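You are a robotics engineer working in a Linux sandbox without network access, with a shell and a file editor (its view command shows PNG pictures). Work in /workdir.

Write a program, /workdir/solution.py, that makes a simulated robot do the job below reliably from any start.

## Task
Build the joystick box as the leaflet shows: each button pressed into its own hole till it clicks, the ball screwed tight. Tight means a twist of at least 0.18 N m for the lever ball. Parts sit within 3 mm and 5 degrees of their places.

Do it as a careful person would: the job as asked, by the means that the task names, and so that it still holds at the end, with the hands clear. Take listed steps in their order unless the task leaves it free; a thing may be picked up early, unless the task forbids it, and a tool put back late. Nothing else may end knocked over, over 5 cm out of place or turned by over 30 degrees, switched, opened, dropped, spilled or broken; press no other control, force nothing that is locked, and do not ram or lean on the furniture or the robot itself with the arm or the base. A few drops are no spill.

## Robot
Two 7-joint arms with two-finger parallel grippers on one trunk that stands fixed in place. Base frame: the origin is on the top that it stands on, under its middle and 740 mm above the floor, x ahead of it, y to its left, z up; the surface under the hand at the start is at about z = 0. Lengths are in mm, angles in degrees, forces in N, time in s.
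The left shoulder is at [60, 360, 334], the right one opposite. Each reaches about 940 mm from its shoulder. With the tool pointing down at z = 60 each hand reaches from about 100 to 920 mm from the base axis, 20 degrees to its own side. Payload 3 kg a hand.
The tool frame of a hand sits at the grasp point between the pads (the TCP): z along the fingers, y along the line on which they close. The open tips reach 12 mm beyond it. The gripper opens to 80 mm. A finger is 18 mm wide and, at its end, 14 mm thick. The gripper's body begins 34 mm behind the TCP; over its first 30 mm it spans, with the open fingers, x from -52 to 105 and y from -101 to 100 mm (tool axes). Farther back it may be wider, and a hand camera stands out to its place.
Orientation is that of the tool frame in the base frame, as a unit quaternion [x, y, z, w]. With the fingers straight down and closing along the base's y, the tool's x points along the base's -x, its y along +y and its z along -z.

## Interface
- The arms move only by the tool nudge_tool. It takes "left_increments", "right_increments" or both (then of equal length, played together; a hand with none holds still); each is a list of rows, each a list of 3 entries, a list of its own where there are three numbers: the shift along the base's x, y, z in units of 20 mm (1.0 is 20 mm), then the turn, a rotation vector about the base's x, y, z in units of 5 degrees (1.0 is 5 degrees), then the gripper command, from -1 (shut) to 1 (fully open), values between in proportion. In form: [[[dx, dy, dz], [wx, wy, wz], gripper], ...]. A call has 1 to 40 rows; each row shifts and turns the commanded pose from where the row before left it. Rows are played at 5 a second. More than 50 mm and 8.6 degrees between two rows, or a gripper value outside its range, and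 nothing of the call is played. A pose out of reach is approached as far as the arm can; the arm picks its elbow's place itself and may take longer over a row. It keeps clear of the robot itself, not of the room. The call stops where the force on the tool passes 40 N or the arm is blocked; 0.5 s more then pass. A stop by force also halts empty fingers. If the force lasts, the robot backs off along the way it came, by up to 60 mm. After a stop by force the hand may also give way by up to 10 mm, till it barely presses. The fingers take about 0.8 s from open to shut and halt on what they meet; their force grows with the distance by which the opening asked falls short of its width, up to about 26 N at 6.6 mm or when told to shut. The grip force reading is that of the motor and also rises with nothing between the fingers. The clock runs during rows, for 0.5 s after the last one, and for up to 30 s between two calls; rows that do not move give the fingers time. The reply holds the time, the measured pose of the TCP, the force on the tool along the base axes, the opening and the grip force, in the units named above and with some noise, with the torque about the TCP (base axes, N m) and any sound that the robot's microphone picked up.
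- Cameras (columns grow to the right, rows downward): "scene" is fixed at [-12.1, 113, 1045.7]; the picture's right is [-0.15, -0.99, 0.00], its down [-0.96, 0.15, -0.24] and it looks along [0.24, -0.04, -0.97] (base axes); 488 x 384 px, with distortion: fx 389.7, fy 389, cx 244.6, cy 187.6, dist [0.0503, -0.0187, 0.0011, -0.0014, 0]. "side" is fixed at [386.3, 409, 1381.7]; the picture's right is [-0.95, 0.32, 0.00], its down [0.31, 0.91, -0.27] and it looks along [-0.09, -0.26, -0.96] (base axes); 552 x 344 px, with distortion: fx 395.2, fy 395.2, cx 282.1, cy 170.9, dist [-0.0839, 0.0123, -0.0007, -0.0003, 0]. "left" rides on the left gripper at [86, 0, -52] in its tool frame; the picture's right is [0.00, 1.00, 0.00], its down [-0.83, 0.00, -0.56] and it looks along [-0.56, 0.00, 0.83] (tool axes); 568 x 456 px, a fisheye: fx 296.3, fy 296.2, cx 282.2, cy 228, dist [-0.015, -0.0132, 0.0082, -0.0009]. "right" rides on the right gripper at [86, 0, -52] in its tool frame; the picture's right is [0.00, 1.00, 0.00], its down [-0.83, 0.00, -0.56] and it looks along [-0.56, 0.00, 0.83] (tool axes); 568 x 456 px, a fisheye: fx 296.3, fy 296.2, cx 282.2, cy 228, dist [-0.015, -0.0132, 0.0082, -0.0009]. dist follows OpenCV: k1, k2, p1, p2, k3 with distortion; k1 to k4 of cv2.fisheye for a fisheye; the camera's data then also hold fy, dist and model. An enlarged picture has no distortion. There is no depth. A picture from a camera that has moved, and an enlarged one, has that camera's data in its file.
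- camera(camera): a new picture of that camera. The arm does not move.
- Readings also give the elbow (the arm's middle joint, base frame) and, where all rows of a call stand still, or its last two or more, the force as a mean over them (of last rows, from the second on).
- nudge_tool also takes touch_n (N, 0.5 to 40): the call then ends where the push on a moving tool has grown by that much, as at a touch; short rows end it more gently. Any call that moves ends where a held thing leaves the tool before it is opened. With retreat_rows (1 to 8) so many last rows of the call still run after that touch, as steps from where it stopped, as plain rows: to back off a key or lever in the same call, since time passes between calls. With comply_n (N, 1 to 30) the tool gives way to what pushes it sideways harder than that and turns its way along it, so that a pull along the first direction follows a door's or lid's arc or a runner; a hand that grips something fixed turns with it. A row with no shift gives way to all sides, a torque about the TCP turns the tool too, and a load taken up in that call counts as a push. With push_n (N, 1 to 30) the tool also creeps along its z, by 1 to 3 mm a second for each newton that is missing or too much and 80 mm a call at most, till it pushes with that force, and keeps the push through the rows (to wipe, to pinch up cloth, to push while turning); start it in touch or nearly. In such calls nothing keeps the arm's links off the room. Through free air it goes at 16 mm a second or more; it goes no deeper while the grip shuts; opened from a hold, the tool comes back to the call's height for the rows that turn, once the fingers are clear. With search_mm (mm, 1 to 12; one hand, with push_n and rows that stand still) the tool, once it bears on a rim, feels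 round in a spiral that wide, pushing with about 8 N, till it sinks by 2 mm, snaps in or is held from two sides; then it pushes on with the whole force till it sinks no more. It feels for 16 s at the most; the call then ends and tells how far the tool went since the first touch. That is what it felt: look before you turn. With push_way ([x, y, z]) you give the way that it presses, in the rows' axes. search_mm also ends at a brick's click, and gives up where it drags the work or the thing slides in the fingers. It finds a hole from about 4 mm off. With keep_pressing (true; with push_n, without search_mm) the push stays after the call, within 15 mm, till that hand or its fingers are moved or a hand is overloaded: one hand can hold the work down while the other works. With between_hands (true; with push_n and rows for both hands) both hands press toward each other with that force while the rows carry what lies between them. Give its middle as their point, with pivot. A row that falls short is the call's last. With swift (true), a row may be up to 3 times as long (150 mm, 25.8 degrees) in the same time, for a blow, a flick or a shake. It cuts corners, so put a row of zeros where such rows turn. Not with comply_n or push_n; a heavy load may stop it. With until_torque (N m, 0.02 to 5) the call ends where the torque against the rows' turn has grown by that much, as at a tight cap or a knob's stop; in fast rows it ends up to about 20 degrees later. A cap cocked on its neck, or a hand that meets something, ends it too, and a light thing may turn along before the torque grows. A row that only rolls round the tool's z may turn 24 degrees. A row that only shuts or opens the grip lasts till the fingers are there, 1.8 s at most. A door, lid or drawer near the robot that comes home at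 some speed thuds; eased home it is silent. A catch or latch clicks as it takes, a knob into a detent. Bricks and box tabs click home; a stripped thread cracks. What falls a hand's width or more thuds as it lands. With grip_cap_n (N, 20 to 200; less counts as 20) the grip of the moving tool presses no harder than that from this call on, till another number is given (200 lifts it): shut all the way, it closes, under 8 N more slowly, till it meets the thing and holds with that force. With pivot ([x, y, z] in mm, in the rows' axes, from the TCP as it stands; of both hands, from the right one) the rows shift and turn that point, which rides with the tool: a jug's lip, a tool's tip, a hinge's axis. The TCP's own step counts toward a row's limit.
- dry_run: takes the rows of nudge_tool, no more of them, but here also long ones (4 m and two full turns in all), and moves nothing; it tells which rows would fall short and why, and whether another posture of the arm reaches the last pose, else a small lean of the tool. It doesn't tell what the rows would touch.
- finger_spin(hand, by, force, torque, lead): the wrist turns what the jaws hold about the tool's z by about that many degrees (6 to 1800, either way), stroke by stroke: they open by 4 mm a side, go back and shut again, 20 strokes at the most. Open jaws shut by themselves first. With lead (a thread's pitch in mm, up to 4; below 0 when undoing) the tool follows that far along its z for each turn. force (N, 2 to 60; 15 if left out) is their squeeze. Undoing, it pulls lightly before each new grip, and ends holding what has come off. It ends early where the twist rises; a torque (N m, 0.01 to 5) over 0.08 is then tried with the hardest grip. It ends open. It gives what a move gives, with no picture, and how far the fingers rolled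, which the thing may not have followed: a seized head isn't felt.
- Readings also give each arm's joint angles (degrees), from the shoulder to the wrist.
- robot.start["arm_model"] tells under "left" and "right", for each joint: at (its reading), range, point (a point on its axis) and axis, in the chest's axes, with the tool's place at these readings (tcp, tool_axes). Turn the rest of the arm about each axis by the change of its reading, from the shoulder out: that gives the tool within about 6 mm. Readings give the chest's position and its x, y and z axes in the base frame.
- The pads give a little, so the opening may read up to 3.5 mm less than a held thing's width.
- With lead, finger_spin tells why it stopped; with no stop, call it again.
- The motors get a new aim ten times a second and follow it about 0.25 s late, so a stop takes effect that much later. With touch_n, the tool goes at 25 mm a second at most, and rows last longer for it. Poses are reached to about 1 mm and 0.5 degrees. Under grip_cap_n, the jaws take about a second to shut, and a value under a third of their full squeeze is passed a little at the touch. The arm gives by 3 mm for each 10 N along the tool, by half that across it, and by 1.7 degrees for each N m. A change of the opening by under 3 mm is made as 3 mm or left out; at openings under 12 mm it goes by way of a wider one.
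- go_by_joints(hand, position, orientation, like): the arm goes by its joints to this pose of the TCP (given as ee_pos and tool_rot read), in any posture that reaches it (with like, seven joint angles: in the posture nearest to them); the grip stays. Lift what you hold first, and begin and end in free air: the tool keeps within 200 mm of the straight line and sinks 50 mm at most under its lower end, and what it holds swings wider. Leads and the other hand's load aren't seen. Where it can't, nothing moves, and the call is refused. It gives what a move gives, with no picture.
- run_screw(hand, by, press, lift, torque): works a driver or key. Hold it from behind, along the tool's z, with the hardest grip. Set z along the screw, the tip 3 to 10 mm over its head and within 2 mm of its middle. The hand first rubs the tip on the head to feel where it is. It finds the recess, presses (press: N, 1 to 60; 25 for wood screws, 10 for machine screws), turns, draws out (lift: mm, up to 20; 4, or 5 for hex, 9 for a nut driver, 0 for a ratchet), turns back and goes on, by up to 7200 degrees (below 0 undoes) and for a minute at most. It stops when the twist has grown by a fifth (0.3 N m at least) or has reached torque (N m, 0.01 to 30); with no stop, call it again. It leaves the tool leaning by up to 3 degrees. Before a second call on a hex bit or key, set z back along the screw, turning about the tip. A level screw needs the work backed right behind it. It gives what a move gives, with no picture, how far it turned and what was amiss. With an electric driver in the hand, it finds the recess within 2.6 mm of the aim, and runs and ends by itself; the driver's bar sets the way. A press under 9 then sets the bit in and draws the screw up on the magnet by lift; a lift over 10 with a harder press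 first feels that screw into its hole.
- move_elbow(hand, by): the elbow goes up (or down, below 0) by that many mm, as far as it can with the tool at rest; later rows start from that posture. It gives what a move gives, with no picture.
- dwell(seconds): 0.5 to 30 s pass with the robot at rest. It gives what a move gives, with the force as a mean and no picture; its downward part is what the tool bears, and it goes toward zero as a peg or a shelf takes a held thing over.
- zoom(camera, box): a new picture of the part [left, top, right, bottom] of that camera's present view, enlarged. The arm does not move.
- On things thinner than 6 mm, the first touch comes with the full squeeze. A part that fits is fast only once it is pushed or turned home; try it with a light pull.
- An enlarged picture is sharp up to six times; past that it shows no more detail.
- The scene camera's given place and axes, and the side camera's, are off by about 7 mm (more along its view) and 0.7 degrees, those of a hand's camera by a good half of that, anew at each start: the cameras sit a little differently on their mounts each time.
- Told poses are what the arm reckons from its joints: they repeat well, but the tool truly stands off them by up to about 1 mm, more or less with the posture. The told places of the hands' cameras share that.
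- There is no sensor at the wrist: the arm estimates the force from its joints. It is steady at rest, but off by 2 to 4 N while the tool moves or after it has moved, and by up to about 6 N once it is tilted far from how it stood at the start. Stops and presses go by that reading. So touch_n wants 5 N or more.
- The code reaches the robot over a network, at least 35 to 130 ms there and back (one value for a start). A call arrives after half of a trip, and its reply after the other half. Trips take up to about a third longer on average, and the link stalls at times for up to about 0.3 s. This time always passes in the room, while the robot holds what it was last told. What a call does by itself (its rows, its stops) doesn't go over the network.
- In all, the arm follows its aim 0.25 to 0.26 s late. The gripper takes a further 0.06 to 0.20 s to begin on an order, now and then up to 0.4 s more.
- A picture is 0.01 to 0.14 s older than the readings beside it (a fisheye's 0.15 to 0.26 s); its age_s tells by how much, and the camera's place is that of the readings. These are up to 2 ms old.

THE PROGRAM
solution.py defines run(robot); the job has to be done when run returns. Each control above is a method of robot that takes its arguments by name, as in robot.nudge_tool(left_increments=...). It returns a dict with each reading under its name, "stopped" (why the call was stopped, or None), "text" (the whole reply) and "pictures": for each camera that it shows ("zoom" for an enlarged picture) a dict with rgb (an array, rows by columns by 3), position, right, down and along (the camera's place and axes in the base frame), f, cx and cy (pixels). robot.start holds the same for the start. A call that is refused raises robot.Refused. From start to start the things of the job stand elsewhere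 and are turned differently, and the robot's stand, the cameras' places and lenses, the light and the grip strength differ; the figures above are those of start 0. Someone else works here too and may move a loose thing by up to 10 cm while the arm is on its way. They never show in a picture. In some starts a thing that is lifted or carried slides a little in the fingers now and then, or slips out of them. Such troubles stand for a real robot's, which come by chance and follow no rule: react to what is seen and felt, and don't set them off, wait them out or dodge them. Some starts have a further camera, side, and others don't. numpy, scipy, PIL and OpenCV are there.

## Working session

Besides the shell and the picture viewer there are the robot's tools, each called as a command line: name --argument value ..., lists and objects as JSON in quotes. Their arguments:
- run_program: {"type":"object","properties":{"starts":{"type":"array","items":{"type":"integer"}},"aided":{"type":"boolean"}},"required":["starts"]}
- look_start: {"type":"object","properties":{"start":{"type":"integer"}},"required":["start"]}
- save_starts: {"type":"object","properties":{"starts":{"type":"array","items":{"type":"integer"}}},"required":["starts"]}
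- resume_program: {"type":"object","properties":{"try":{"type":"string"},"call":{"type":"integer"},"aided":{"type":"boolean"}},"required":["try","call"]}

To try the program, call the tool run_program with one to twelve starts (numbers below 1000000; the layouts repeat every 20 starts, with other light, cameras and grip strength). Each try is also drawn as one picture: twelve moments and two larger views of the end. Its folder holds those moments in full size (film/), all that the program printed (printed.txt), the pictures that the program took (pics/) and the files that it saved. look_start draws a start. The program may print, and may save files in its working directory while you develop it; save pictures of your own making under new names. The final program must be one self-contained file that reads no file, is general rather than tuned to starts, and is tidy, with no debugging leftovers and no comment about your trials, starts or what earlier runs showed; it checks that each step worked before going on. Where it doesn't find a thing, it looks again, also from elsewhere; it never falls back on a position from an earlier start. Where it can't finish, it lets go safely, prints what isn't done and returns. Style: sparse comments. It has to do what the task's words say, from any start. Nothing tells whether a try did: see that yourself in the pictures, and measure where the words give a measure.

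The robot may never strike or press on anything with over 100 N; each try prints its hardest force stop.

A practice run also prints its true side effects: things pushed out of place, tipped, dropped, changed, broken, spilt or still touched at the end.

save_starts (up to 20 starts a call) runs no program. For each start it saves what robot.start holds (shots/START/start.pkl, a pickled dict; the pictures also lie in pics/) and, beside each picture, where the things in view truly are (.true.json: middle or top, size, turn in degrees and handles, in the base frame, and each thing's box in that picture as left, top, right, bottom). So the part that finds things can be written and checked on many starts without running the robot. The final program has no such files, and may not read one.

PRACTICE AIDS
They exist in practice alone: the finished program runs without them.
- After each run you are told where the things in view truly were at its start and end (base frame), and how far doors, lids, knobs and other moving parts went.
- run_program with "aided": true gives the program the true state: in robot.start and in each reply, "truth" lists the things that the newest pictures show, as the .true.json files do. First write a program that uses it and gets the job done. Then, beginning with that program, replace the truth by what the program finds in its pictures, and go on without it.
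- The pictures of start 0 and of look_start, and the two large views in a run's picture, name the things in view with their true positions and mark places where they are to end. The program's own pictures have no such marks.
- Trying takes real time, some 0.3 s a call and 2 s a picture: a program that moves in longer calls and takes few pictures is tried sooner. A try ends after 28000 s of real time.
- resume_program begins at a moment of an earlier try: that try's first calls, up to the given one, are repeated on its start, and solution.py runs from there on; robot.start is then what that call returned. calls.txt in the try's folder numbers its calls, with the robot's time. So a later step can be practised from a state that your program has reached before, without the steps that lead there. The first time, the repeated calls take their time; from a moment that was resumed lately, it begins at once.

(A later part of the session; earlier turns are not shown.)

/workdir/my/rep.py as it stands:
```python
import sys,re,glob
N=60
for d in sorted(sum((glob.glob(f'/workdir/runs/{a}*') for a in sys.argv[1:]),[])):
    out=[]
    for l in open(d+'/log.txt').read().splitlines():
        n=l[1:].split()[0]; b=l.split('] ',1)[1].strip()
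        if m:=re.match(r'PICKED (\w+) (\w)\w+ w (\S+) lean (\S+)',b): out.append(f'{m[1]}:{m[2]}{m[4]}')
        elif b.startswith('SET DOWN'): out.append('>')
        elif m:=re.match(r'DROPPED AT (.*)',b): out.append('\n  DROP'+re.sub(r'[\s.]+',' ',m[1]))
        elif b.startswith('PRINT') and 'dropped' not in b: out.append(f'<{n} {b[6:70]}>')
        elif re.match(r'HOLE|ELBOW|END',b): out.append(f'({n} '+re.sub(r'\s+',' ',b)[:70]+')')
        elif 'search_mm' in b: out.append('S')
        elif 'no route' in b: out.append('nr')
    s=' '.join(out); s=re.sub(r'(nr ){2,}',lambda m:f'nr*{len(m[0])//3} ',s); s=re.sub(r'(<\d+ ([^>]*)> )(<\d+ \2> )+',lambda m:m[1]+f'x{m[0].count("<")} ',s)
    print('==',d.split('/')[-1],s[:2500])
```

run_program --starts '[608,609,610,611,612,613,614,616,617,619]' --aided true

```text
start 608: the program ran to its end; ended at 748 s after 610 calls; force stops 0; side effects: none; picture: runs/033_start608/film.png
truly, at the start (base frame, mm): shaft sleeve middle [474.0, 269.0, 25.0], turned 5.0 degrees; dust washer middle [325.0, 311.0, 22.0], turned 90.0 degrees; large red arcade button middle [264.0, -302.0, 24.0], turned -85.0 degrees; large yellow arcade button middle [439.0, -148.0, 24.0], turned -93.0 degrees; large green arcade button middle [238.0, -65.0, 24.0], turned 73.0 degrees; large blue arcade button middle [386.0, -162.0, 24.0], turned -116.0 degrees; large white arcade button middle [90.0, -137.0, 15.0], turned 2.0 degrees; large orange arcade button middle [494.0, -222.0, 24.0], turned 34.0 degrees; small teal arcade button middle [452.0, -290.0, 24.0], turned 120.0 degrees; small purple arcade button middle [519.0, 76.0, 24.0], turned -109.0 degrees; lever ball middle [397.0, 304.0, 26.0], turned -163.0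 degrees; joystick box leaflet middle [650.0, 85.0, 133.0], turned -90.0 degrees; joystick case middle [385.0, 85.0, 55.0], turned -90.0 degrees; grey project board middle [375.0, 85.0, 5.0], turned -90.0 degrees; peg rest middle [325.0, 345.0, 17.0], turned -90.0 degrees
truly, at the end (base frame, mm): shaft sleeve middle [374.0, 173.0, 75.0], turned -8.0 degrees; dust washer middle [375.0, 173.0, 60.0], turned 90.0 degrees; large red arcade button middle [390.0, 81.0, 54.0], turned -100.0 degrees; large yellow arcade button middle [402.0, 39.0, 54.0], turned -74.0 degrees; large green arcade button middle [398.0, -3.0, 54.0], turned 82.0 degrees; large blue arcade button middle [346.0, 81.0, 54.0], turned -159.0 degrees; large white arcade button middle [358.0, 39.0, 54.0], turned 141.0 degrees; large orange arcade button middle [354.0, -3.0, 54.0], turned 14.0 degrees; small teal arcade button middle [444.0, 129.0, 54.0], turned 137.0 degrees; small purple arcade button middle [444.0, 89.0, 54.0], turned -51.0 degrees; lever ball middle [374.0, 173.0, 107.0], turned -174.0 degrees

start 609: the program ran to its end; ended at 929 s after 751 calls; force stops 0; side effects: none; picture: runs/033_start609/film.png
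truly, at the start (base frame, mm): shaft sleeve middle [417.0, 148.0, 25.0], turned -15.0 degrees; dust washer middle [325.0, 211.0, 22.0], turned 90.0 degrees; large red arcade button middle [156.0, -237.0, 15.0], turned -57.0 degrees; large yellow arcade button middle [303.0, -445.0, 16.0], turned 3.0 degrees; large green arcade button middle [198.0, -221.0, 16.0], turned -78.0 degrees; large blue arcade button middle [404.0, -236.0, 24.0], turned -145.0 degrees; large white arcade button middle [304.0, -294.0, 24.0], turned -149.0 degrees; large orange arcade button middle [397.0, -430.0, 19.0], turned -103.0 degrees; small teal arcade button middle [483.0, -298.0, 24.0], turned 127.0 degrees; small purple arcade button middle [469.0, -238.0, 24.0], turned 65.0 degrees; lever ball middle [396.0, 351.0, 26.0], turned 56.0 degrees; joystick box leaflet middle [647.0, -80.0, 133.0], turned -88.0 degrees; joystick case middle [385.0, -15.0, 55.0], turned -90.0 degrees; grey project board middle [375.0, -15.0, 5.0], turned -90.0 degrees; peg rest middle [325.0, 245.0, 17.0], turned -90.0 degrees
truly, at the end (base frame, mm): shaft sleeve middle [373.0, 73.0, 75.0], turned -6.0 degrees; dust washer middle [373.0, 72.0, 60.0], turned 85.0 degrees; large red arcade button middle [389.0, -19.0, 54.0], turned -20.0 degrees; large yellow arcade button middle [402.0, -61.0, 54.0], turned -150.0 degrees; large green arcade button middle [398.0, -103.0, 54.0], turned 114.0 degrees; large blue arcade button middle [345.0, -19.0, 54.0], turned 167.0 degrees; large white arcade button middle [358.0, -61.0, 54.0], turned -80.0 degrees; large orange arcade button middle [354.0, -103.0, 54.0], turned 35.0 degrees; small teal arcade button middle [443.0, 30.0, 54.0], turned 147.0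 degrees; small purple arcade button middle [443.0, -10.0, 54.0], turned 78.0 degrees; lever ball middle [373.0, 73.0, 107.0], turned 34.0 degrees

start 610: the program ran to its end; ended at 996 s after 771 calls; force stops 0; side effects: none; picture: runs/033_start610/film.png
truly, at the start (base frame, mm): shaft sleeve middle [463.0, 203.0, 25.0], turned 71.0 degrees; dust washer middle [275.0, 311.0, 22.0], turned 90.0 degrees; large red arcade button middle [192.0, -285.0, 24.0], turned 98.0 degrees; large yellow arcade button middle [339.0, -247.0, 24.0], turned 72.0 degrees; large green arcade button middle [130.0, -34.0, 15.0], turned -107.0 degrees; large blue arcade button middle [446.0, -155.0, 24.0], turned 47.0 degrees; large white arcade button middle [151.0, -130.0, 16.0], turned 90.0 degrees; large orange arcade button middle [446.0, -234.0, 24.0], turned -104.0 degrees; small teal arcade button middle [425.0, -287.0, 24.0], turned 37.0 degrees; small purple arcade button middle [459.0, -90.0, 24.0], turned -123.0 degrees; lever ball middle [429.0, 351.0, 26.0], turned -103.0 degrees; joystick box leaflet middle [592.0, 48.0, 133.0], turned -90.0 degrees; joystick case middle [335.0, 85.0, 55.0], turned -90.0 degrees; grey project board middle [325.0, 85.0, 5.0], turned -90.0 degrees; peg rest middle [275.0, 345.0, 17.0], turned -90.0 degrees
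truly, at the end (base frame, mm): shaft sleeve middle [324.0, 173.0, 75.0], turned 9.0 degrees; dust washer middle [323.0, 173.0, 60.0], turned 83.0 degrees; large red arcade button middle [340.0, 81.0, 54.0], turned 91.0 degrees; large yellow arcade button middle [352.0, 39.0, 54.0], turned 78.0 degrees; large green arcade button middle [348.0, -3.0, 54.0], turned 22.0 degrees; large blue arcade button middle [296.0, 81.0, 54.0], turned 21.0 degrees; large white arcade button middle [308.0, 39.0, 54.0], turned 172.0 degrees; large orange arcade button middle [304.0, -3.0, 54.0], turned -120.0 degrees; small teal arcade button middle [394.0, 129.0, 54.0], turned 56.0 degrees; small purple arcade button middle [394.0, 89.0, 54.0], turned -69.0 degrees; lever ball middle [324.0, 173.0, 107.0], turned -127.0 degrees
the red part was not gripped

start 611: the program ran to its end; ended at 786 s after 653 calls; force stops 0; side effects: none; picture: runs/033_start611/film.png
truly, at the start (base frame, mm): shaft sleeve middle [515.0, 357.0, 25.0], turned 125.0 degrees; dust washer middle [325.0, 361.0, 22.0], turned 90.0 degrees; large red arcade button middle [210.0, -162.0, 19.0], turned -20.0 degrees; large yellow arcade button middle [383.0, -74.0, 24.0], turned 44.0 degrees; large green arcade button middle [241.0, 110.0, 24.0], turned 155.0 degrees; large blue arcade button middle [403.0, -287.0, 16.0], turned -1.0 degrees; large white arcade button middle [294.0, -140.0, 24.0], turned -121.0 degrees; large orange arcade button middle [466.0, -224.0, 24.0], turned -128.0 degrees; small teal arcade button middle [471.0, -138.0, 24.0], turned -142.0 degrees; small purple arcade button middle [519.0, -82.0, 24.0], turned 90.0 degrees; lever ball middle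 [384.0, 408.0, 26.0], turned -30.0 degrees; joystick box leaflet middle [650.0, 135.0, 133.0], turned -90.0 degrees; peg rest middle [325.0, 395.0, 17.0], turned -90.0 degrees; joystick case middle [385.0, 135.0, 55.0], turned -90.0 degrees
truly, at the end (base frame, mm): shaft sleeve middle [373.0, 224.0, 75.0], turned 126.0 degrees; dust washer middle [374.0, 224.0, 60.0], turned 123.0 degrees; large red arcade button middle [390.0, 132.0, 54.0], turned 40.0 degrees; large yellow arcade button middle [402.0, 90.0, 54.0], turned 53.0 degrees; large green arcade button middle [398.0, 48.0, 54.0], turned 113.0 degrees; large blue arcade button middle [346.0, 132.0, 54.0], turned -165.0 degrees; large white arcade button middle [358.0, 90.0, 54.0], turned -54.0 degrees; large orange arcade button middle [354.0, 48.0, 54.0], turned -145.0 degrees; small teal arcade button middle [443.0, 180.0, 54.0], turned -137.0 degrees; small purple arcade button middle [444.0, 140.0, 54.0], turned 102.0 degrees; lever ball middle [373.0, 224.0, 107.0], turned -47.0 degrees

start 612: the program ran to its end; ended at 775 s after 643 calls; force stops 0; side effects: none; picture: runs/033_start612/film.png
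truly, at the start (base frame, mm): shaft sleeve middle [512.0, 154.0, 25.0], turned -122.0 degrees; dust washer middle [325.0, 311.0, 22.0], turned 90.0 degrees; large red arcade button middle [209.0, -295.0, 19.0], turned 107.0 degrees; large yellow arcade button middle [273.0, -341.0, 15.0], turned -79.0 degrees; large green arcade button middle [208.0, 93.0, 15.0], turned 97.0 degrees; large blue arcade button middle [442.0, -241.0, 24.0], turned 7.0 degrees; large white arcade button middle [165.0, -204.0, 15.0], turned 96.0 degrees; large orange arcade button middle [338.0, -153.0, 24.0], turned -139.0 degrees; small teal arcade button middle [341.0, -338.0, 15.0], turned -121.0 degrees; small purple arcade button middle [502.0, 104.0, 24.0], turned 90.0 degrees; lever ball middle [421.0, 378.0, 26.0], turned 45.0 degrees; joystick box leaflet middle [651.0, 13.0, 133.0], turned -89.0 degrees; joystick case middle [385.0, 85.0, 55.0], turned -90.0 degrees; grey project board middle [375.0, 85.0, 5.0], turned -90.0 degrees
truly, at the end (base frame, mm): shaft sleeve middle [374.0, 173.0, 75.0], turned -158.0 degrees; dust washer middle [375.0, 173.0, 60.0], turned 108.0 degrees; large red arcade button middle [390.0, 81.0, 54.0], turned -140.0 degrees; large yellow arcade button middle [402.0, 39.0, 54.0], turned -43.0 degrees; large green arcade button middle [398.0, -3.0, 54.0], turned 59.0 degrees; large blue arcade button middle [346.0, 81.0, 54.0], turned 102.0 degrees; large white arcade button middle [358.0, 39.0, 54.0], turned -165.0 degrees; large orange arcade button middle [354.0, -3.0, 54.0], turned -169.0 degrees; small teal arcade button middle [445.0, 129.0, 54.0], turned -115.0 degrees; small purple arcade button middle [444.0, 89.0, 54.0], turned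 9.0 degrees; lever ball middle [375.0, 173.0, 107.0], turned 33.0 degrees

start 613: the program ran to its end; ended at 1374 s after 1096 calls; force stops 0; side effects: none; picture: runs/033_start613/film.png
truly, at the start (base frame, mm): shaft sleeve middle [510.0, 174.0, 25.0], turned -12.0 degrees; dust washer middle [325.0, 211.0, 22.0], turned 90.0 degrees; large red arcade button middle [199.0, -288.0, 16.0], turned -94.0 degrees; large yellow arcade button middle [350.0, -435.0, 16.0], turned -38.0 degrees; large green arcade button middle [252.0, -172.0, 24.0], turned -67.0 degrees; large blue arcade button middle [381.0, -345.0, 24.0], turned -86.0 degrees; large white arcade button middle [295.0, -364.0, 24.0], turned -103.0 degrees; large orange arcade button middle [510.0, -269.0, 24.0], turned 153.0 degrees; small teal arcade button middle [409.0, -238.0, 24.0], turned 103.0 degrees; small purple arcade button middle [506.0, -117.0, 24.0], turned -30.0 degrees; lever ball middle [354.0, 373.0, 26.0], turned 90.0 degrees; joystick box leaflet middle [649.0, 61.0, 133.0], turned -91.0 degrees; joystick case middle [385.0, -15.0, 55.0], turned -90.0 degrees; grey project board middle [375.0, -15.0, 5.0], turned -90.0 degrees; peg rest middle [325.0, 245.0, 17.0], turned -90.0 degrees
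truly, at the end (base frame, mm): shaft sleeve middle [373.0, 72.0, 75.0], turned -80.0 degrees; dust washer middle [373.0, 72.0, 60.0], turned 94.0 degrees; large red arcade button middle [390.0, -19.0, 54.0], turned 0.0 degrees; large yellow arcade button middle [402.0, -61.0, 54.0], turned -44.0 degrees; large green arcade button middle [398.0, -103.0, 54.0], turned -60.0 degrees; large blue arcade button middle [346.0, -19.0, 54.0], turned -124.0 degrees; large white arcade button middle [358.0, -61.0, 54.0], turned -14.0 degrees; large orange arcade button middle [354.0, -103.0, 54.0], turned 144.0 degrees; small teal arcade button middle [444.0, 29.0, 54.0], turned 110.0 degrees; small purple arcade button middle [444.0, -11.0, 54.0], turned 22.0 degrees; lever ball middle [373.0, 73.0, 107.0], turned -89.0 degrees
the ball part is not in its place

start 614: the program ran to its end; ended at 1004 s after 828 calls; force stops 0; side effects: none; picture: runs/033_start614/film.png
truly, at the start (base frame, mm): shaft sleeve middle [464.0, 206.0, 25.0], turned 114.0 degrees; dust washer middle [275.0, 311.0, 22.0], turned 90.0 degrees; large red arcade button middle [148.0, -269.0, 16.0], turned -53.0 degrees; large yellow arcade button middle [446.0, -216.0, 24.0], turned 131.0 degrees; large green arcade button middle [185.0, 72.0, 24.0], turned -92.0 degrees; large blue arcade button middle [278.0, -209.0, 24.0], turned 14.0 degrees; large white arcade button middle [67.0, -170.0, 15.0], turned 139.0 degrees; large orange arcade button middle [345.0, -257.0, 24.0], turned 22.0 degrees; small teal arcade button middle [242.0, -353.0, 13.0], turned 42.0 degrees; small purple arcade button middle [437.0, -143.0, 24.0], turned 167.0 degrees; lever ball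 middle [290.0, 436.0, 26.0], turned 65.0 degrees; joystick box leaflet middle [589.0, 99.0, 133.0], turned -90.0 degrees
truly, at the end (base frame, mm): shaft sleeve middle [323.0, 172.0, 75.0], turned 66.0 degrees; dust washer middle [323.0, 172.0, 60.0], turned 81.0 degrees; large red arcade button middle [340.0, 80.0, 54.0], turned -92.0 degrees; large yellow arcade button middle [352.0, 38.0, 54.0], turned 128.0 degrees; large green arcade button middle [348.0, -4.0, 54.0], turned -132.0 degrees; large blue arcade button middle [296.0, 80.0, 54.0], turned -24.0 degrees; large white arcade button middle [308.0, 38.0, 54.0], turned 101.0 degrees; large orange arcade button middle [304.0, -4.0, 54.0], turned -2.0 degrees; small teal arcade button middle [394.0, 128.0, 54.0], turned -137.0 degrees; small purple arcade button middle [394.0, 88.0, 54.0], turned 178.0 degrees; lever ball middle [324.0, 172.0, 107.0], turned 86.0 degrees

start 616: the program ran to its end; ended at 987 s after 746 calls; force stops 0; side effects: none; picture: runs/033_start616/film.png
truly, at the start (base frame, mm): shaft sleeve middle [510.0, 241.0, 25.0], turned -38.0 degrees; dust washer middle [325.0, 361.0, 22.0], turned 90.0 degrees; large red arcade button middle [196.0, -208.0, 16.0], turned 93.0 degrees; large yellow arcade button middle [468.0, -208.0, 24.0], turned -120.0 degrees; large green arcade button middle [234.0, 8.0, 24.0], turned -76.0 degrees; large blue arcade button middle [389.0, -247.0, 24.0], turned 29.0 degrees; large white arcade button middle [281.0, -168.0, 24.0], turned -9.0 degrees; large orange arcade button middle [194.0, -250.0, 16.0], turned 166.0 degrees; small teal arcade button middle [403.0, -95.0, 24.0], turned 14.0 degrees; small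 purple arcade button middle [456.0, -54.0, 24.0], turned -107.0 degrees; lever ball middle [493.0, 367.0, 26.0], turned -7.0 degrees; joystick box leaflet middle [646.0, 139.0, 133.0], turned -90.0 degrees; joystick case middle [385.0, 135.0, 55.0], turned -90.0 degrees; grey project board middle [375.0, 135.0, 5.0], turned -90.0 degrees; peg rest middle [325.0, 395.0, 17.0], turned -90.0 degrees
truly, at the end (base frame, mm): shaft sleeve middle [372.0, 216.0, 75.0], turned -77.0 degrees; dust washer middle [372.0, 216.0, 60.0], turned 83.0 degrees; large red arcade button middle [389.0, 125.0, 54.0], turned -20.0 degrees; large yellow arcade button middle [401.0, 83.0, 54.0], turned -108.0 degrees; large green arcade button middle [397.0, 41.0, 54.0], turned -59.0 degrees; large blue arcade button middle [345.0, 125.0, 54.0], turned 71.0 degrees; large white arcade button middle [357.0, 83.0, 54.0], turned 56.0 degrees; large orange arcade button middle [353.0, 41.0, 54.0], turned -116.0 degrees; small teal arcade button middle [443.0, 173.0, 54.0], turned 23.0 degrees; small purple arcade button middle [443.0, 133.0, 54.0], turned -101.0 degrees; lever ball middle [373.0, 217.0, 107.0], turned -27.0 degrees
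the purple part is no longer where it was seen

start 617: the program ran to its end; ended at 1150 s after 853 calls; force stops 0; side effects: none; picture: runs/033_start617/film.png
truly, at the start (base frame, mm): shaft sleeve middle [470.0, 207.0, 25.0], turned 86.0 degrees; dust washer middle [275.0, 261.0, 22.0], turned 90.0 degrees; large red arcade button middle [110.0, -211.0, 15.0], turned 70.0 degrees; large yellow arcade button middle [384.0, -218.0, 24.0], turned 104.0 degrees; large green arcade button middle [154.0, 14.0, 16.0], turned 108.0 degrees; large blue arcade button middle [411.0, -296.0, 24.0], turned -50.0 degrees; large white arcade button middle [258.0, -300.0, 24.0], turned -36.0 degrees; large orange arcade button middle [264.0, -155.0, 24.0], turned 36.0 degrees; small teal arcade button middle [473.0, -247.0, 24.0], turned -64.0 degrees; small purple arcade button middle [461.0, -180.0, 24.0], turned 38.0 degrees; lever ball middle [353.0, 370.0, 26.0], turned -131.0 degrees; joystick box leaflet middle [602.0, 51.0, 133.0], turned -89.0 degrees; joystick case middle [335.0, 35.0, 55.0], turned -90.0 degrees; grey project board middle [325.0, 35.0, 5.0], turned -90.0 degrees; peg rest middle [275.0, 295.0, 17.0], turned -90.0 degrees
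truly, at the end (base frame, mm): shaft sleeve middle [323.0, 121.0, 75.0], turned 55.0 degrees; dust washer middle [323.0, 121.0, 60.0], turned 125.0 degrees; large red arcade button middle [340.0, 30.0, 54.0], turned 89.0 degrees; large yellow arcade button middle [352.0, -12.0, 54.0], turned 103.0 degrees; large green arcade button middle [348.0, -54.0, 54.0], turned -120.0 degrees; large blue arcade button middle [296.0, 30.0, 54.0], turned -92.0 degrees; large white arcade button middle [308.0, -12.0, 54.0], turned 32.0 degrees; large orange arcade button middle [304.0, -54.0, 54.0], turned 12.0 degrees; small teal arcade button middle [393.0, 78.0, 54.0], turned -40.0 degrees; small purple arcade button middle [394.0, 38.0, 54.0], turned 46.0 degrees; lever ball middle [323.0, 122.0, 107.0], turned -155.0 degrees
the teal part slipped out of the fingers
the green part slipped out of the fingers

start 619: the program ran to its end; ended at 846 s after 681 calls; force stops 0; side effects: none; picture: runs/033_start619/film.png
truly, at the start (base frame, mm): shaft sleeve middle [421.0, 279.0, 25.0], turned -79.0 degrees; dust washer middle [325.0, 311.0, 22.0], turned 90.0 degrees; large red arcade button middle [107.0, -192.0, 15.0], turned -111.0 degrees; large yellow arcade button middle [336.0, -125.0, 24.0], turned -179.0 degrees; large green arcade button middle [252.0, -80.0, 24.0], turned 90.0 degrees; large blue arcade button middle [442.0, -302.0, 24.0], turned -128.0 degrees; large white arcade button middle [291.0, -265.0, 24.0], turned -141.0 degrees; large orange arcade button middle [500.0, -183.0, 24.0], turned -88.0 degrees; small teal arcade button middle [400.0, -207.0, 24.0], turned 45.0 degrees; small purple arcade button middle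 [435.0, -125.0, 24.0], turned 90.0 degrees; lever ball middle [269.0, 445.0, 26.0], turned -97.0 degrees; joystick box leaflet middle [645.0, 73.0, 133.0], turned -92.0 degrees; joystick case middle [385.0, 85.0, 55.0], turned -90.0 degrees
truly, at the end (base frame, mm): shaft sleeve middle [374.0, 173.0, 75.0], turned -80.0 degrees; dust washer middle [374.0, 173.0, 60.0], turned 90.0 degrees; large red arcade button middle [390.0, 81.0, 54.0], turned -76.0 degrees; large yellow arcade button middle [402.0, 39.0, 54.0], turned -178.0 degrees; large green arcade button middle [398.0, -3.0, 54.0], turned 95.0 degrees; large blue arcade button middle [346.0, 81.0, 54.0], turned -152.0 degrees; large white arcade button middle [358.0, 39.0, 54.0], turned -57.0 degrees; large orange arcade button middle [354.0, -3.0, 54.0], turned -128.0 degrees; small teal arcade button middle [444.0, 129.0, 54.0], turned 55.0 degrees; small purple arcade button middle [444.0, 89.0, 54.0], turned 91.0 degrees; lever ball middle [374.0, 173.0, 107.0], turned -173.0 degrees
```

```bash
cd /workdir; python3 my/rep.py 033 | cut -c1-420; grep -n "PICKED ball" -A60 runs/033_start613/log.txt | grep -v "dry\|settled" | cut -c1-200 | head -70
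```

```text
== 033_start608 teal:r0 purple:r0 red:l-5 yellow:l0 green:l0 blue:l0 white:l-10 orange:r0 sleeve:l-0 S washer:r5 ball:l-0 (610 END 11 cpu 45 mem 230)
== 033_start609 teal:r0 purple:r-0 red:l-5 yellow:r65 > yellow:r-0 green:l-85 > green:l-35 > green:l0 blue:l0 white:l0 orange:r0 sleeve:r5 washer:r5 S S ball:l0 (751 END 11 cpu 96 mem 247)
== 033_start610 teal:r0 purple:r5 <228 the red part was not gripped> red:l-5 yellow:l-0 green:l-15 blue:l0 white:l-85 > nr*3 white:l65 > white:l0 orange:r-0 sleeve:l-0 washer:r5 ball:l0 (771 END 11 cpu 123 mem 245)
== 033_start611 teal:r-0 purple:r0 red:l0 yellow:l-0 green:r0 blue:r60 > blue:r0 white:l-0 orange:r-0 sleeve:l0 washer:r-0 S ball:l-0 (653 END 11 cpu 46 mem 240)
== 033_start612 teal:l0 purple:l15 red:l-20 yellow:l-0 green:r5 blue:r-0 white:l-0 orange:l-0 sleeve:l5 washer:r-0 ball:l-0 S (643 END 11 cpu 58 mem 241)
== 033_start613 teal:r-0 purple:r0 red:l-95 > red:l-35 > red:l-0 yellow:r60 > yellow:r0 green:l0 blue:l-0 white:l0 orange:r0 sleeve:l-0 washer:r5 ball:r0 <732 the ball part is not in its place> ball:r149 (795 HOLE [ 0. 10. 0.] tilt 90 124) > ball:r155 (878 HOLE [ 0. 10. 0.] tilt 90 118) > ball:r155 (960 HOLE [ 0. 10. 0.] tilt 90 119) > ball:r-110 (998 HOLE [-9.4 -0. 3.4] tilt 157 158) > ball:r-35 (1038 HOLE [-5.7 0. 
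== 033_start614 teal:l-95 > teal:l55 > teal:l-0 purple:l0 red:l123 > red:l55 > red:l-0 yellow:l-0 green:r0 blue:l-0 white:l-15 orange:l0 sleeve:l-0 washer:r5 S ball:r-20 > ball:r-0 (828 END 11 cpu 119 mem 243)
== 033_start616 teal:r0 S <160 the purple part is no longer where it was seen> purple:r-0 red:l-83 > red:l65 > red:l0 yellow:l0 green:l-0 blue:l-0 white:l0 orange:l-85 > orange:l-35 > orange:l-0 sleeve:l0 washer:r-0 S ball:l0 (746 END 11 cpu 150 mem 241)
== 033_start617 <128 the teal part slipped out of the fingers> teal:r-93 > teal:r60 > teal:r0 purple:r0 red:l-5 yellow:l-0 green:l98 > green:l65 > green:l-0 <524 the green part slipped out of the fingers> green:l-0 blue:l0 white:l-5 orange:l-0 sleeve:l-0 S washer:r-0 S ball:r0 (853 END 11 cpu 181 mem 267)
== 033_start619 teal:r-0 purple:r-0 red:l-5 yellow:l0 green:l0 blue:r0 white:l0 orange:l-0 sleeve:l0 washer:r5 S ball:l45 > ball:l0 (681 END 11 cpu 52 mem 240)
188:[698 766] PICKED ball right w 33.1 lean 0 q [ 65.2  65.3   5.7  50.3  -5.6  64.7 -42.4]
189-[704 771]   held [-0.2  0.  -0.9] -> [-0.4 -0.1 -1.3] lean 0.0 -> 0.0 sup 0.83 err [ 0.7  0.4 -0.5] tilt 0.3 1
190-[704 771]   case [386.4 -14.7  58.9] -0.1 sup 0.90 err [0.4 0.3]
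192-[710 778]      nudge_tool {'touch_n': 7} [374.2, 72.8, 110.4] F [-1.1, -1.4, 0.3] w 32.9 None stopped in row 4 (right hand): TOUCH; the commanded  []
193-[711 809]      finger_spin {'hand': 'right', 'by': 1800, 'force': 15, 'torque': 0.25, 'lead': 1.0} [376.7, 74.1, 113.3] F [-2.0, 0.4, 3.0] w 0.0 None the grip shut on nothing [190.0]
194-[712 812]      finger_spin {'hand': 'right', 'by': 1800, 'force': 15, 'torque': 0.25, 'lead': 1.0} [376.7, 74.1, 113.3] F [-1.9, 0.3, 3.1] w 0.0 None the jaws are shut, and hold nothing [0.0]
195-[713 814]      finger_spin {'hand': 'right', 'by': 1800, 'force': 15, 'torque': 0.25, 'lead': 1.0} [376.7, 74.1, 113.3] F [-2.0, 0.4, 3.1] w 0.0 None the jaws are shut, and hold nothing [0.0]
196-[714 816]      finger_spin {'hand': 'right', 'by': 1800, 'force': 15, 'torque': 0.25, 'lead': 1.0} [376.7, 74.1, 113.3] F [-2.0, 0.3, 3.2] w 0.0 None the jaws are shut, and hold nothing [0.0]
197-[717 818]   over seat None 0.11 true [ 30.4  45.7 -31.4] 158
198-[721 822]   case [385.9 -15.   58.5] -0.0 sup 0.87 err [-0.1 -0. ]
199-[722 822]   over seat None 0.23 true [ 31.1  46.  -31. ] 158
200-[726 826]   case [386.4 -14.8  58.8] -0.0 sup 0.89 err [0.4 0.2]
201-[727 826]   over seat None 0.23 true [ 30.6  45.8 -31.3] 158
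202-[731 833]   case [386.1 -14.8  59.2] -0.0 sup 0.83 err [0.1 0.2]
203-[732 833]   over seat None 0.24 true [ 30.9  45.8 -31.7] 158
204-[732 833] PRINT the ball part is not in its place
205-[741 841]   examine ball  [404.9 118.9  75.7] tilt 159 sup 0.95 err [-0.1 -0.1  0.7] 158
206-[741 841] SURVEY missing []
207-[753 853]   examine ball like [405.4 120.2  76.1] tilt 156 sup 0.89 err [0.4 1.2 1.1] 158
208-[755 857]      nudge_tool {'touch_n': 10} [405.3, 119.2, 81.1] F [-4.0, 0.1, 3.2] w 46.6 None  []
210:[758 862] PICKED ball right w 32.9 lean 149 q [ 50.5  19.3   2.8 123.8   7.4  31.8 -34.7]
211-[795 895] HOLE [ 0. 10.  0.] tilt 90 124
212-[817 928]      nudge_tool {'touch_n': 6} [473.9, -289.6, 31.3] F [-1.4, -1.5, 1.1] w 32.9 None  []
213-[819 932] SET DOWN [ 473.7 -289.8   95.8]
214-[827 939]   examine ball like [ 477.  -296.    25.9] tilt 159 sup 0.90 err [ 1.  -0.   0.9] 158
215-[835 947]   examine ball like [ 477.  -296.    26.4] tilt 156 sup 0.89 err [1.  0.  1.4] 158
216-[837 950]      nudge_tool {'touch_n': 10} [477.3, -296.0, 26.2] F [-1.8, -0.7, 4.5] w 47.0 None  []
218:[840 956] PICKED ball right w 33.7 lean 155 q [  7.8   7.8   0.9 152.9  -0.2  18.4  -5. ]
219-[844 961]     POSTURE [ 406.1 -100.   240. ] [  11.1   -0.7    0.   155.8   98.    80.8 -155.2] [-13.9   0.   13.9  -0.    0.1   0.2   0.1] None
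220-[878 990] HOLE [ 0. 10.  0.] tilt 90 118
221-[896 1019]      nudge_tool {'touch_n': 6} [474.4, -289.2, 26.1] F [-2.2, -0.9, 4.8] w 33.7 None  []
222-[898 1022] SET DOWN [ 474.2 -289.3   90.6]
223-[906 1029]   examine ball like [ 473.5 -289.4   26.5] tilt 158 sup 0.90 err [0.5 0.6 1.5] 158
224-[916 1037]   examine ball like [ 473.6 -289.5   26.3] tilt 157 sup 0.89 err [0.6 0.5 1.3] 158
225-[918 1040]      nudge_tool {'touch_n': 10} [473.5, -289.2, 25.9] F [-0.9, 1.4, 3.0] w 46.6 None  []
227:[921 1046] PICKED ball right w 33.5 lean 155 q [ 12.3   7.3  -2.3 154.4   3.2  15.9 -56.5]
228-[960 1081] HOLE [ 0. 10.  0.] tilt 90 119
229-[976 1110]      nudge_tool {'touch_n': 6} [474.2, -288.7, 26.1] F [-0.3, -0.5, 4.9] w 33.7 None  []
230-[978 1113] SET DOWN [ 473.8 -289.6   90.9]
231-[985 1119]   examine ball like [ 473.  -290.1   26.5] tilt 158 sup 0.89 err [ 1.  -0.1  1.5] 158
232-[992 1129]   examine ball like [ 472.9 -290.4   26.1] tilt 158 sup 0.90 err [ 0.9 -0.4  1.1] 158
233-[994 1133]      nudge_tool {'touch_n': 10} [472.5, -289.9, 26.4] F [-1.5, -3.6, 0.8] w 46.6 None  []
235:[997 1138] PICKED ball right w 32.9 lean -110 q [ -3.3  12.2  -4.1 152.3  92.3  45.9  21.4]
236-[998 1138] HOLE [-9.4 -0.   3.4] tilt 157 158
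239-[1006 1159]      nudge_tool {'touch_n': 6} [473.1, -364.6, 26.5] F [-1.7, 0.3, 2.1] w 32.9 None  []
240-[1008 1162] SET DOWN [ 473.4 -392.1   84.9]
241-[1018 1170]   examine ball like [ 473.1 -364.3   26.5] tilt 85 sup 0.87 err [ 0.1 -0.3  0.5] 85
242-[1020 1174]      nudge_tool {'touch_n': 10} [473.2, -364.1, 26.7] F [-2.0, 1.8, 3.6] w 47.0 None  []
244:[1023 1179] PICKED ball right w 32.8 lean -35 q [ 22.   21.2  -1.  137.7 -55.2  59.9 -22.9]
245-[1027 1185]     POSTURE [ 406.1 -100.   240. ] [  11.1   -0.7    0.   155.8   98.    80.8 -155.2] [-14.6  -0.2  14.7  -0.    0.1  -0.1   0.2] None
246-[1038 1195] HOLE [-5.7  0.  -8.2] tilt 50 50
247-[1048 1206]      nudge_tool {'touch_n': 6} [474.3, -289.4, 26.5] F [-0.9, -0.5, 4.9] w 32.8 None  []
248-[1050 1210] SET DOWN [ 493.1 -309.    84.1]
249-[1058 1216]   examine ball like [ 476.4 -291.9   25.4] tilt 0 sup 0.95 err [ 0.4  0.1 -0.6] 0
250-[1060 1219]      nudge_tool {'touch_n': 10} [476.7, -291.4, 25.3] F [-0.5, -0.3, 1.8] w 46.8 None  []
252:[1063 1224] PICKED ball right w 33.7 lean -0 q [ 10.6   8.1  -1.1 152.1   0.9  19.6 -81.5]
253-[1072 1231]   held [ 0.5  0.  -0.1] -> [ 0.2 -0.1  0.3] lean -0.1 -> -0.1 sup 0.84 err [-0.   0.2 -0.7] tilt 0.2 0
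254-[1072 1231]   case [386.  -14.7  59. ] -0.0 sup 0.91 err [0.  0.3]
256-[1078 1238]      nudge_tool {'touch_n': 7} [374.2, 74.0, 111.6] F [-2.0, -2.9, 4.3] w 33.7 None stopped in row 5 (right hand): TOUCH; the commanded  []
257-[1079 1304]      finger_spin {'hand': 'right', 'by': 1800, 'force': 15, 'torque': 0.25, 'lead': 1.0} [373.5, 73.2, 108.5] F [-2.4, -1.0, 1.5] w 51.8 None  [1060.0]
258-[1080 1360]      finger_spin {'hand': 'right', 'by': 1800, 'force': 15, 'torque': 0.25, 'lead': 1.0} [373.7, 73.3, 106.7] F [-1.6, -2.5, 3.2] w 52.6 None the twist at the wrist rose to the torque 
259-[1083 1362]   over seat 0.7279194706968042 0.88 true [-1.1 -0.3  0.5] 0
260-[1096 1374] END 11 cpu 163 mem 282
```

```bash
cd /workdir && grep -n "case \[\|PRINT\|PICKED\|SET DOWN\|search_mm\|mount" runs/033_start616/log.txt | cut -c1-150 | head -50
```

```text
2:[48 39] mount [ 2.8 -2.   3.  -0.1 -0.1  0. ] [-0.2 -0.6  4. ] True yaw -0.14
3:[81 71] mount [-0.8 -0.9  2.5 -0.3  0.2 -0.1] [ 0.2 -0.1  4. ] True yaw -0.23
25:[117 123] PICKED teal right w 26.9 lean 0 q [ 34.2   7.4   3.2 150.1  -0.6  22.6 -43.8]
27:[128 129]   case [385.9 134.6  59.4] -0.2 sup 0.89 err [ 0.9 -0.4]
30:[135 154]      nudge_tool {'push_n': 6, 'search_mm': 4, 'push_way': [0, 0, -1]} [443.3, 175.6, 71.7] F [5.0, 11.2, 4.5] w 26.9 None  [[-0.2, -3.8, 
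43:[160 180] PRINT the purple part is no longer where it was seen
63:[193 228] PICKED purple right w 26.9 lean -0 q [ 38.1   7.8   3.7 149.7  -1.5  22.5 -42.1]
65:[199 231]   case [385.  132.6  60. ] -0.7 sup 0.91 err [-0.  -0.4]
79:[245 288] PICKED red left w 35.2 lean -83 q [ 71.4  27.2   5.1 119.8  -4.2  33.3 -25. ]
81:[263 340] SET DOWN [474.  484.2  98.6]
85:[278 358] PICKED red left w 32.6 lean 65 q [-43.1  10.1  35.5 160.   49.6  -9.4 -44.1]
87:[290 372] SET DOWN [461.7 433.6  78.8]
91:[303 388] PICKED red left w 32.8 lean 0 q [-16.1   7.4  -0.3 150.2  -0.4  22.5 -46.1]
93:[312 395]   case [385.1 132.4  59.3] -0.7 sup 0.92 err [ 0.1 -0.6]
105:[353 436] PICKED yellow left w 32.6 lean 0 q [ 51.   42.2   4.1  90.5  -3.9  47.4 -45.1]
107:[359 440]   case [385.1 132.6  59.2] -0.6 sup 0.93 err [ 0.1 -0.4]
120:[390 475] PICKED green left w 32.6 lean -0 q [ 59.6   2.5   4.1 157.7  -0.6  19.7 -57.4]
122:[397 478]   case [385.2 132.3  59.2] -0.6 sup 0.94 err [-0.8 -0.7]
134:[426 512] PICKED blue left w 32.8 lean -0 q [ 61.   40.4   0.6  94.   -0.1  44.9 -12.3]
136:[435 519]   case [385.3 132.1  59.4] -0.6 sup 0.90 err [-0.7 -0.9]
149:[475 562] PICKED white left w 32.6 lean 0 q [ 63.7  24.2   3.6 122.4  -2.3  33.6 -40.6]
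151:[485 568]   case [385.5 132.1  59.2] -0.5 sup 0.86 err [-0.5 -0.9]
164:[531 615] PICKED orange left w 32.6 lean -85 q [ 68.   33.1  10.1 110.2  -5.6  37.8 -97.5]
166:[544 656] SET DOWN [ 340.7 -141.5   95.4]
170:[564 675] PICKED orange left w 32.6 lean -35 q [ 75.2  28.6  -0.9 123.7 -77.2  47.4 -38.2]
172:[575 687] SET DOWN [ 266.5 -114.2   97.3]
176:[597 707] PICKED orange left w 32.6 lean -0 q [ 63.1  20.2   3.6 129.4  -2.4  30.4 -44.2]
178:[603 710]   case [386.3 131.8  58.8] -0.6 sup 0.87 err [ 0.3 -1.2]
191:[641 752] PICKED sleeve left w 13.0 lean 0 q [ 16.4  11.4  -1.5 144.1   0.7  24.4   7.3]
193:[647 754]   case [385.8 131.8  59.7] -0.7 sup 0.85 err [-0.2 -0.2]
200:[680 795] PICKED washer right w 36.5 lean -0 q [ 67.   57.3   4.4  64.3  -4.2  58.7 -72.2]
202:[688 799]   case [385.7 132.   58.8] -0.6 sup 0.90 err [-0.3 -0. ]
205:[691 821]      nudge_tool {'push_n': 6, 'search_mm': 4, 'push_way': [0, 0, -1]} [373.2, 215.2, 71.6] F [5.3, 12.9, 5.2] w 36.5 None  [[-1.8, -5.3,
208:[702 830]   case [384.5 128.6  58.7] -0.1 sup 0.88 err [-0.5 -0.4]
213:[726 857] PICKED ball left w 33.1 lean 0 q [ -1.7   9.4   0.7 150.   -0.8  20.7 -53. ]
215:[733 861]   case [384.5 128.4  59. ] -0.1 sup 0.86 err [-0.5 -0.6]
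```

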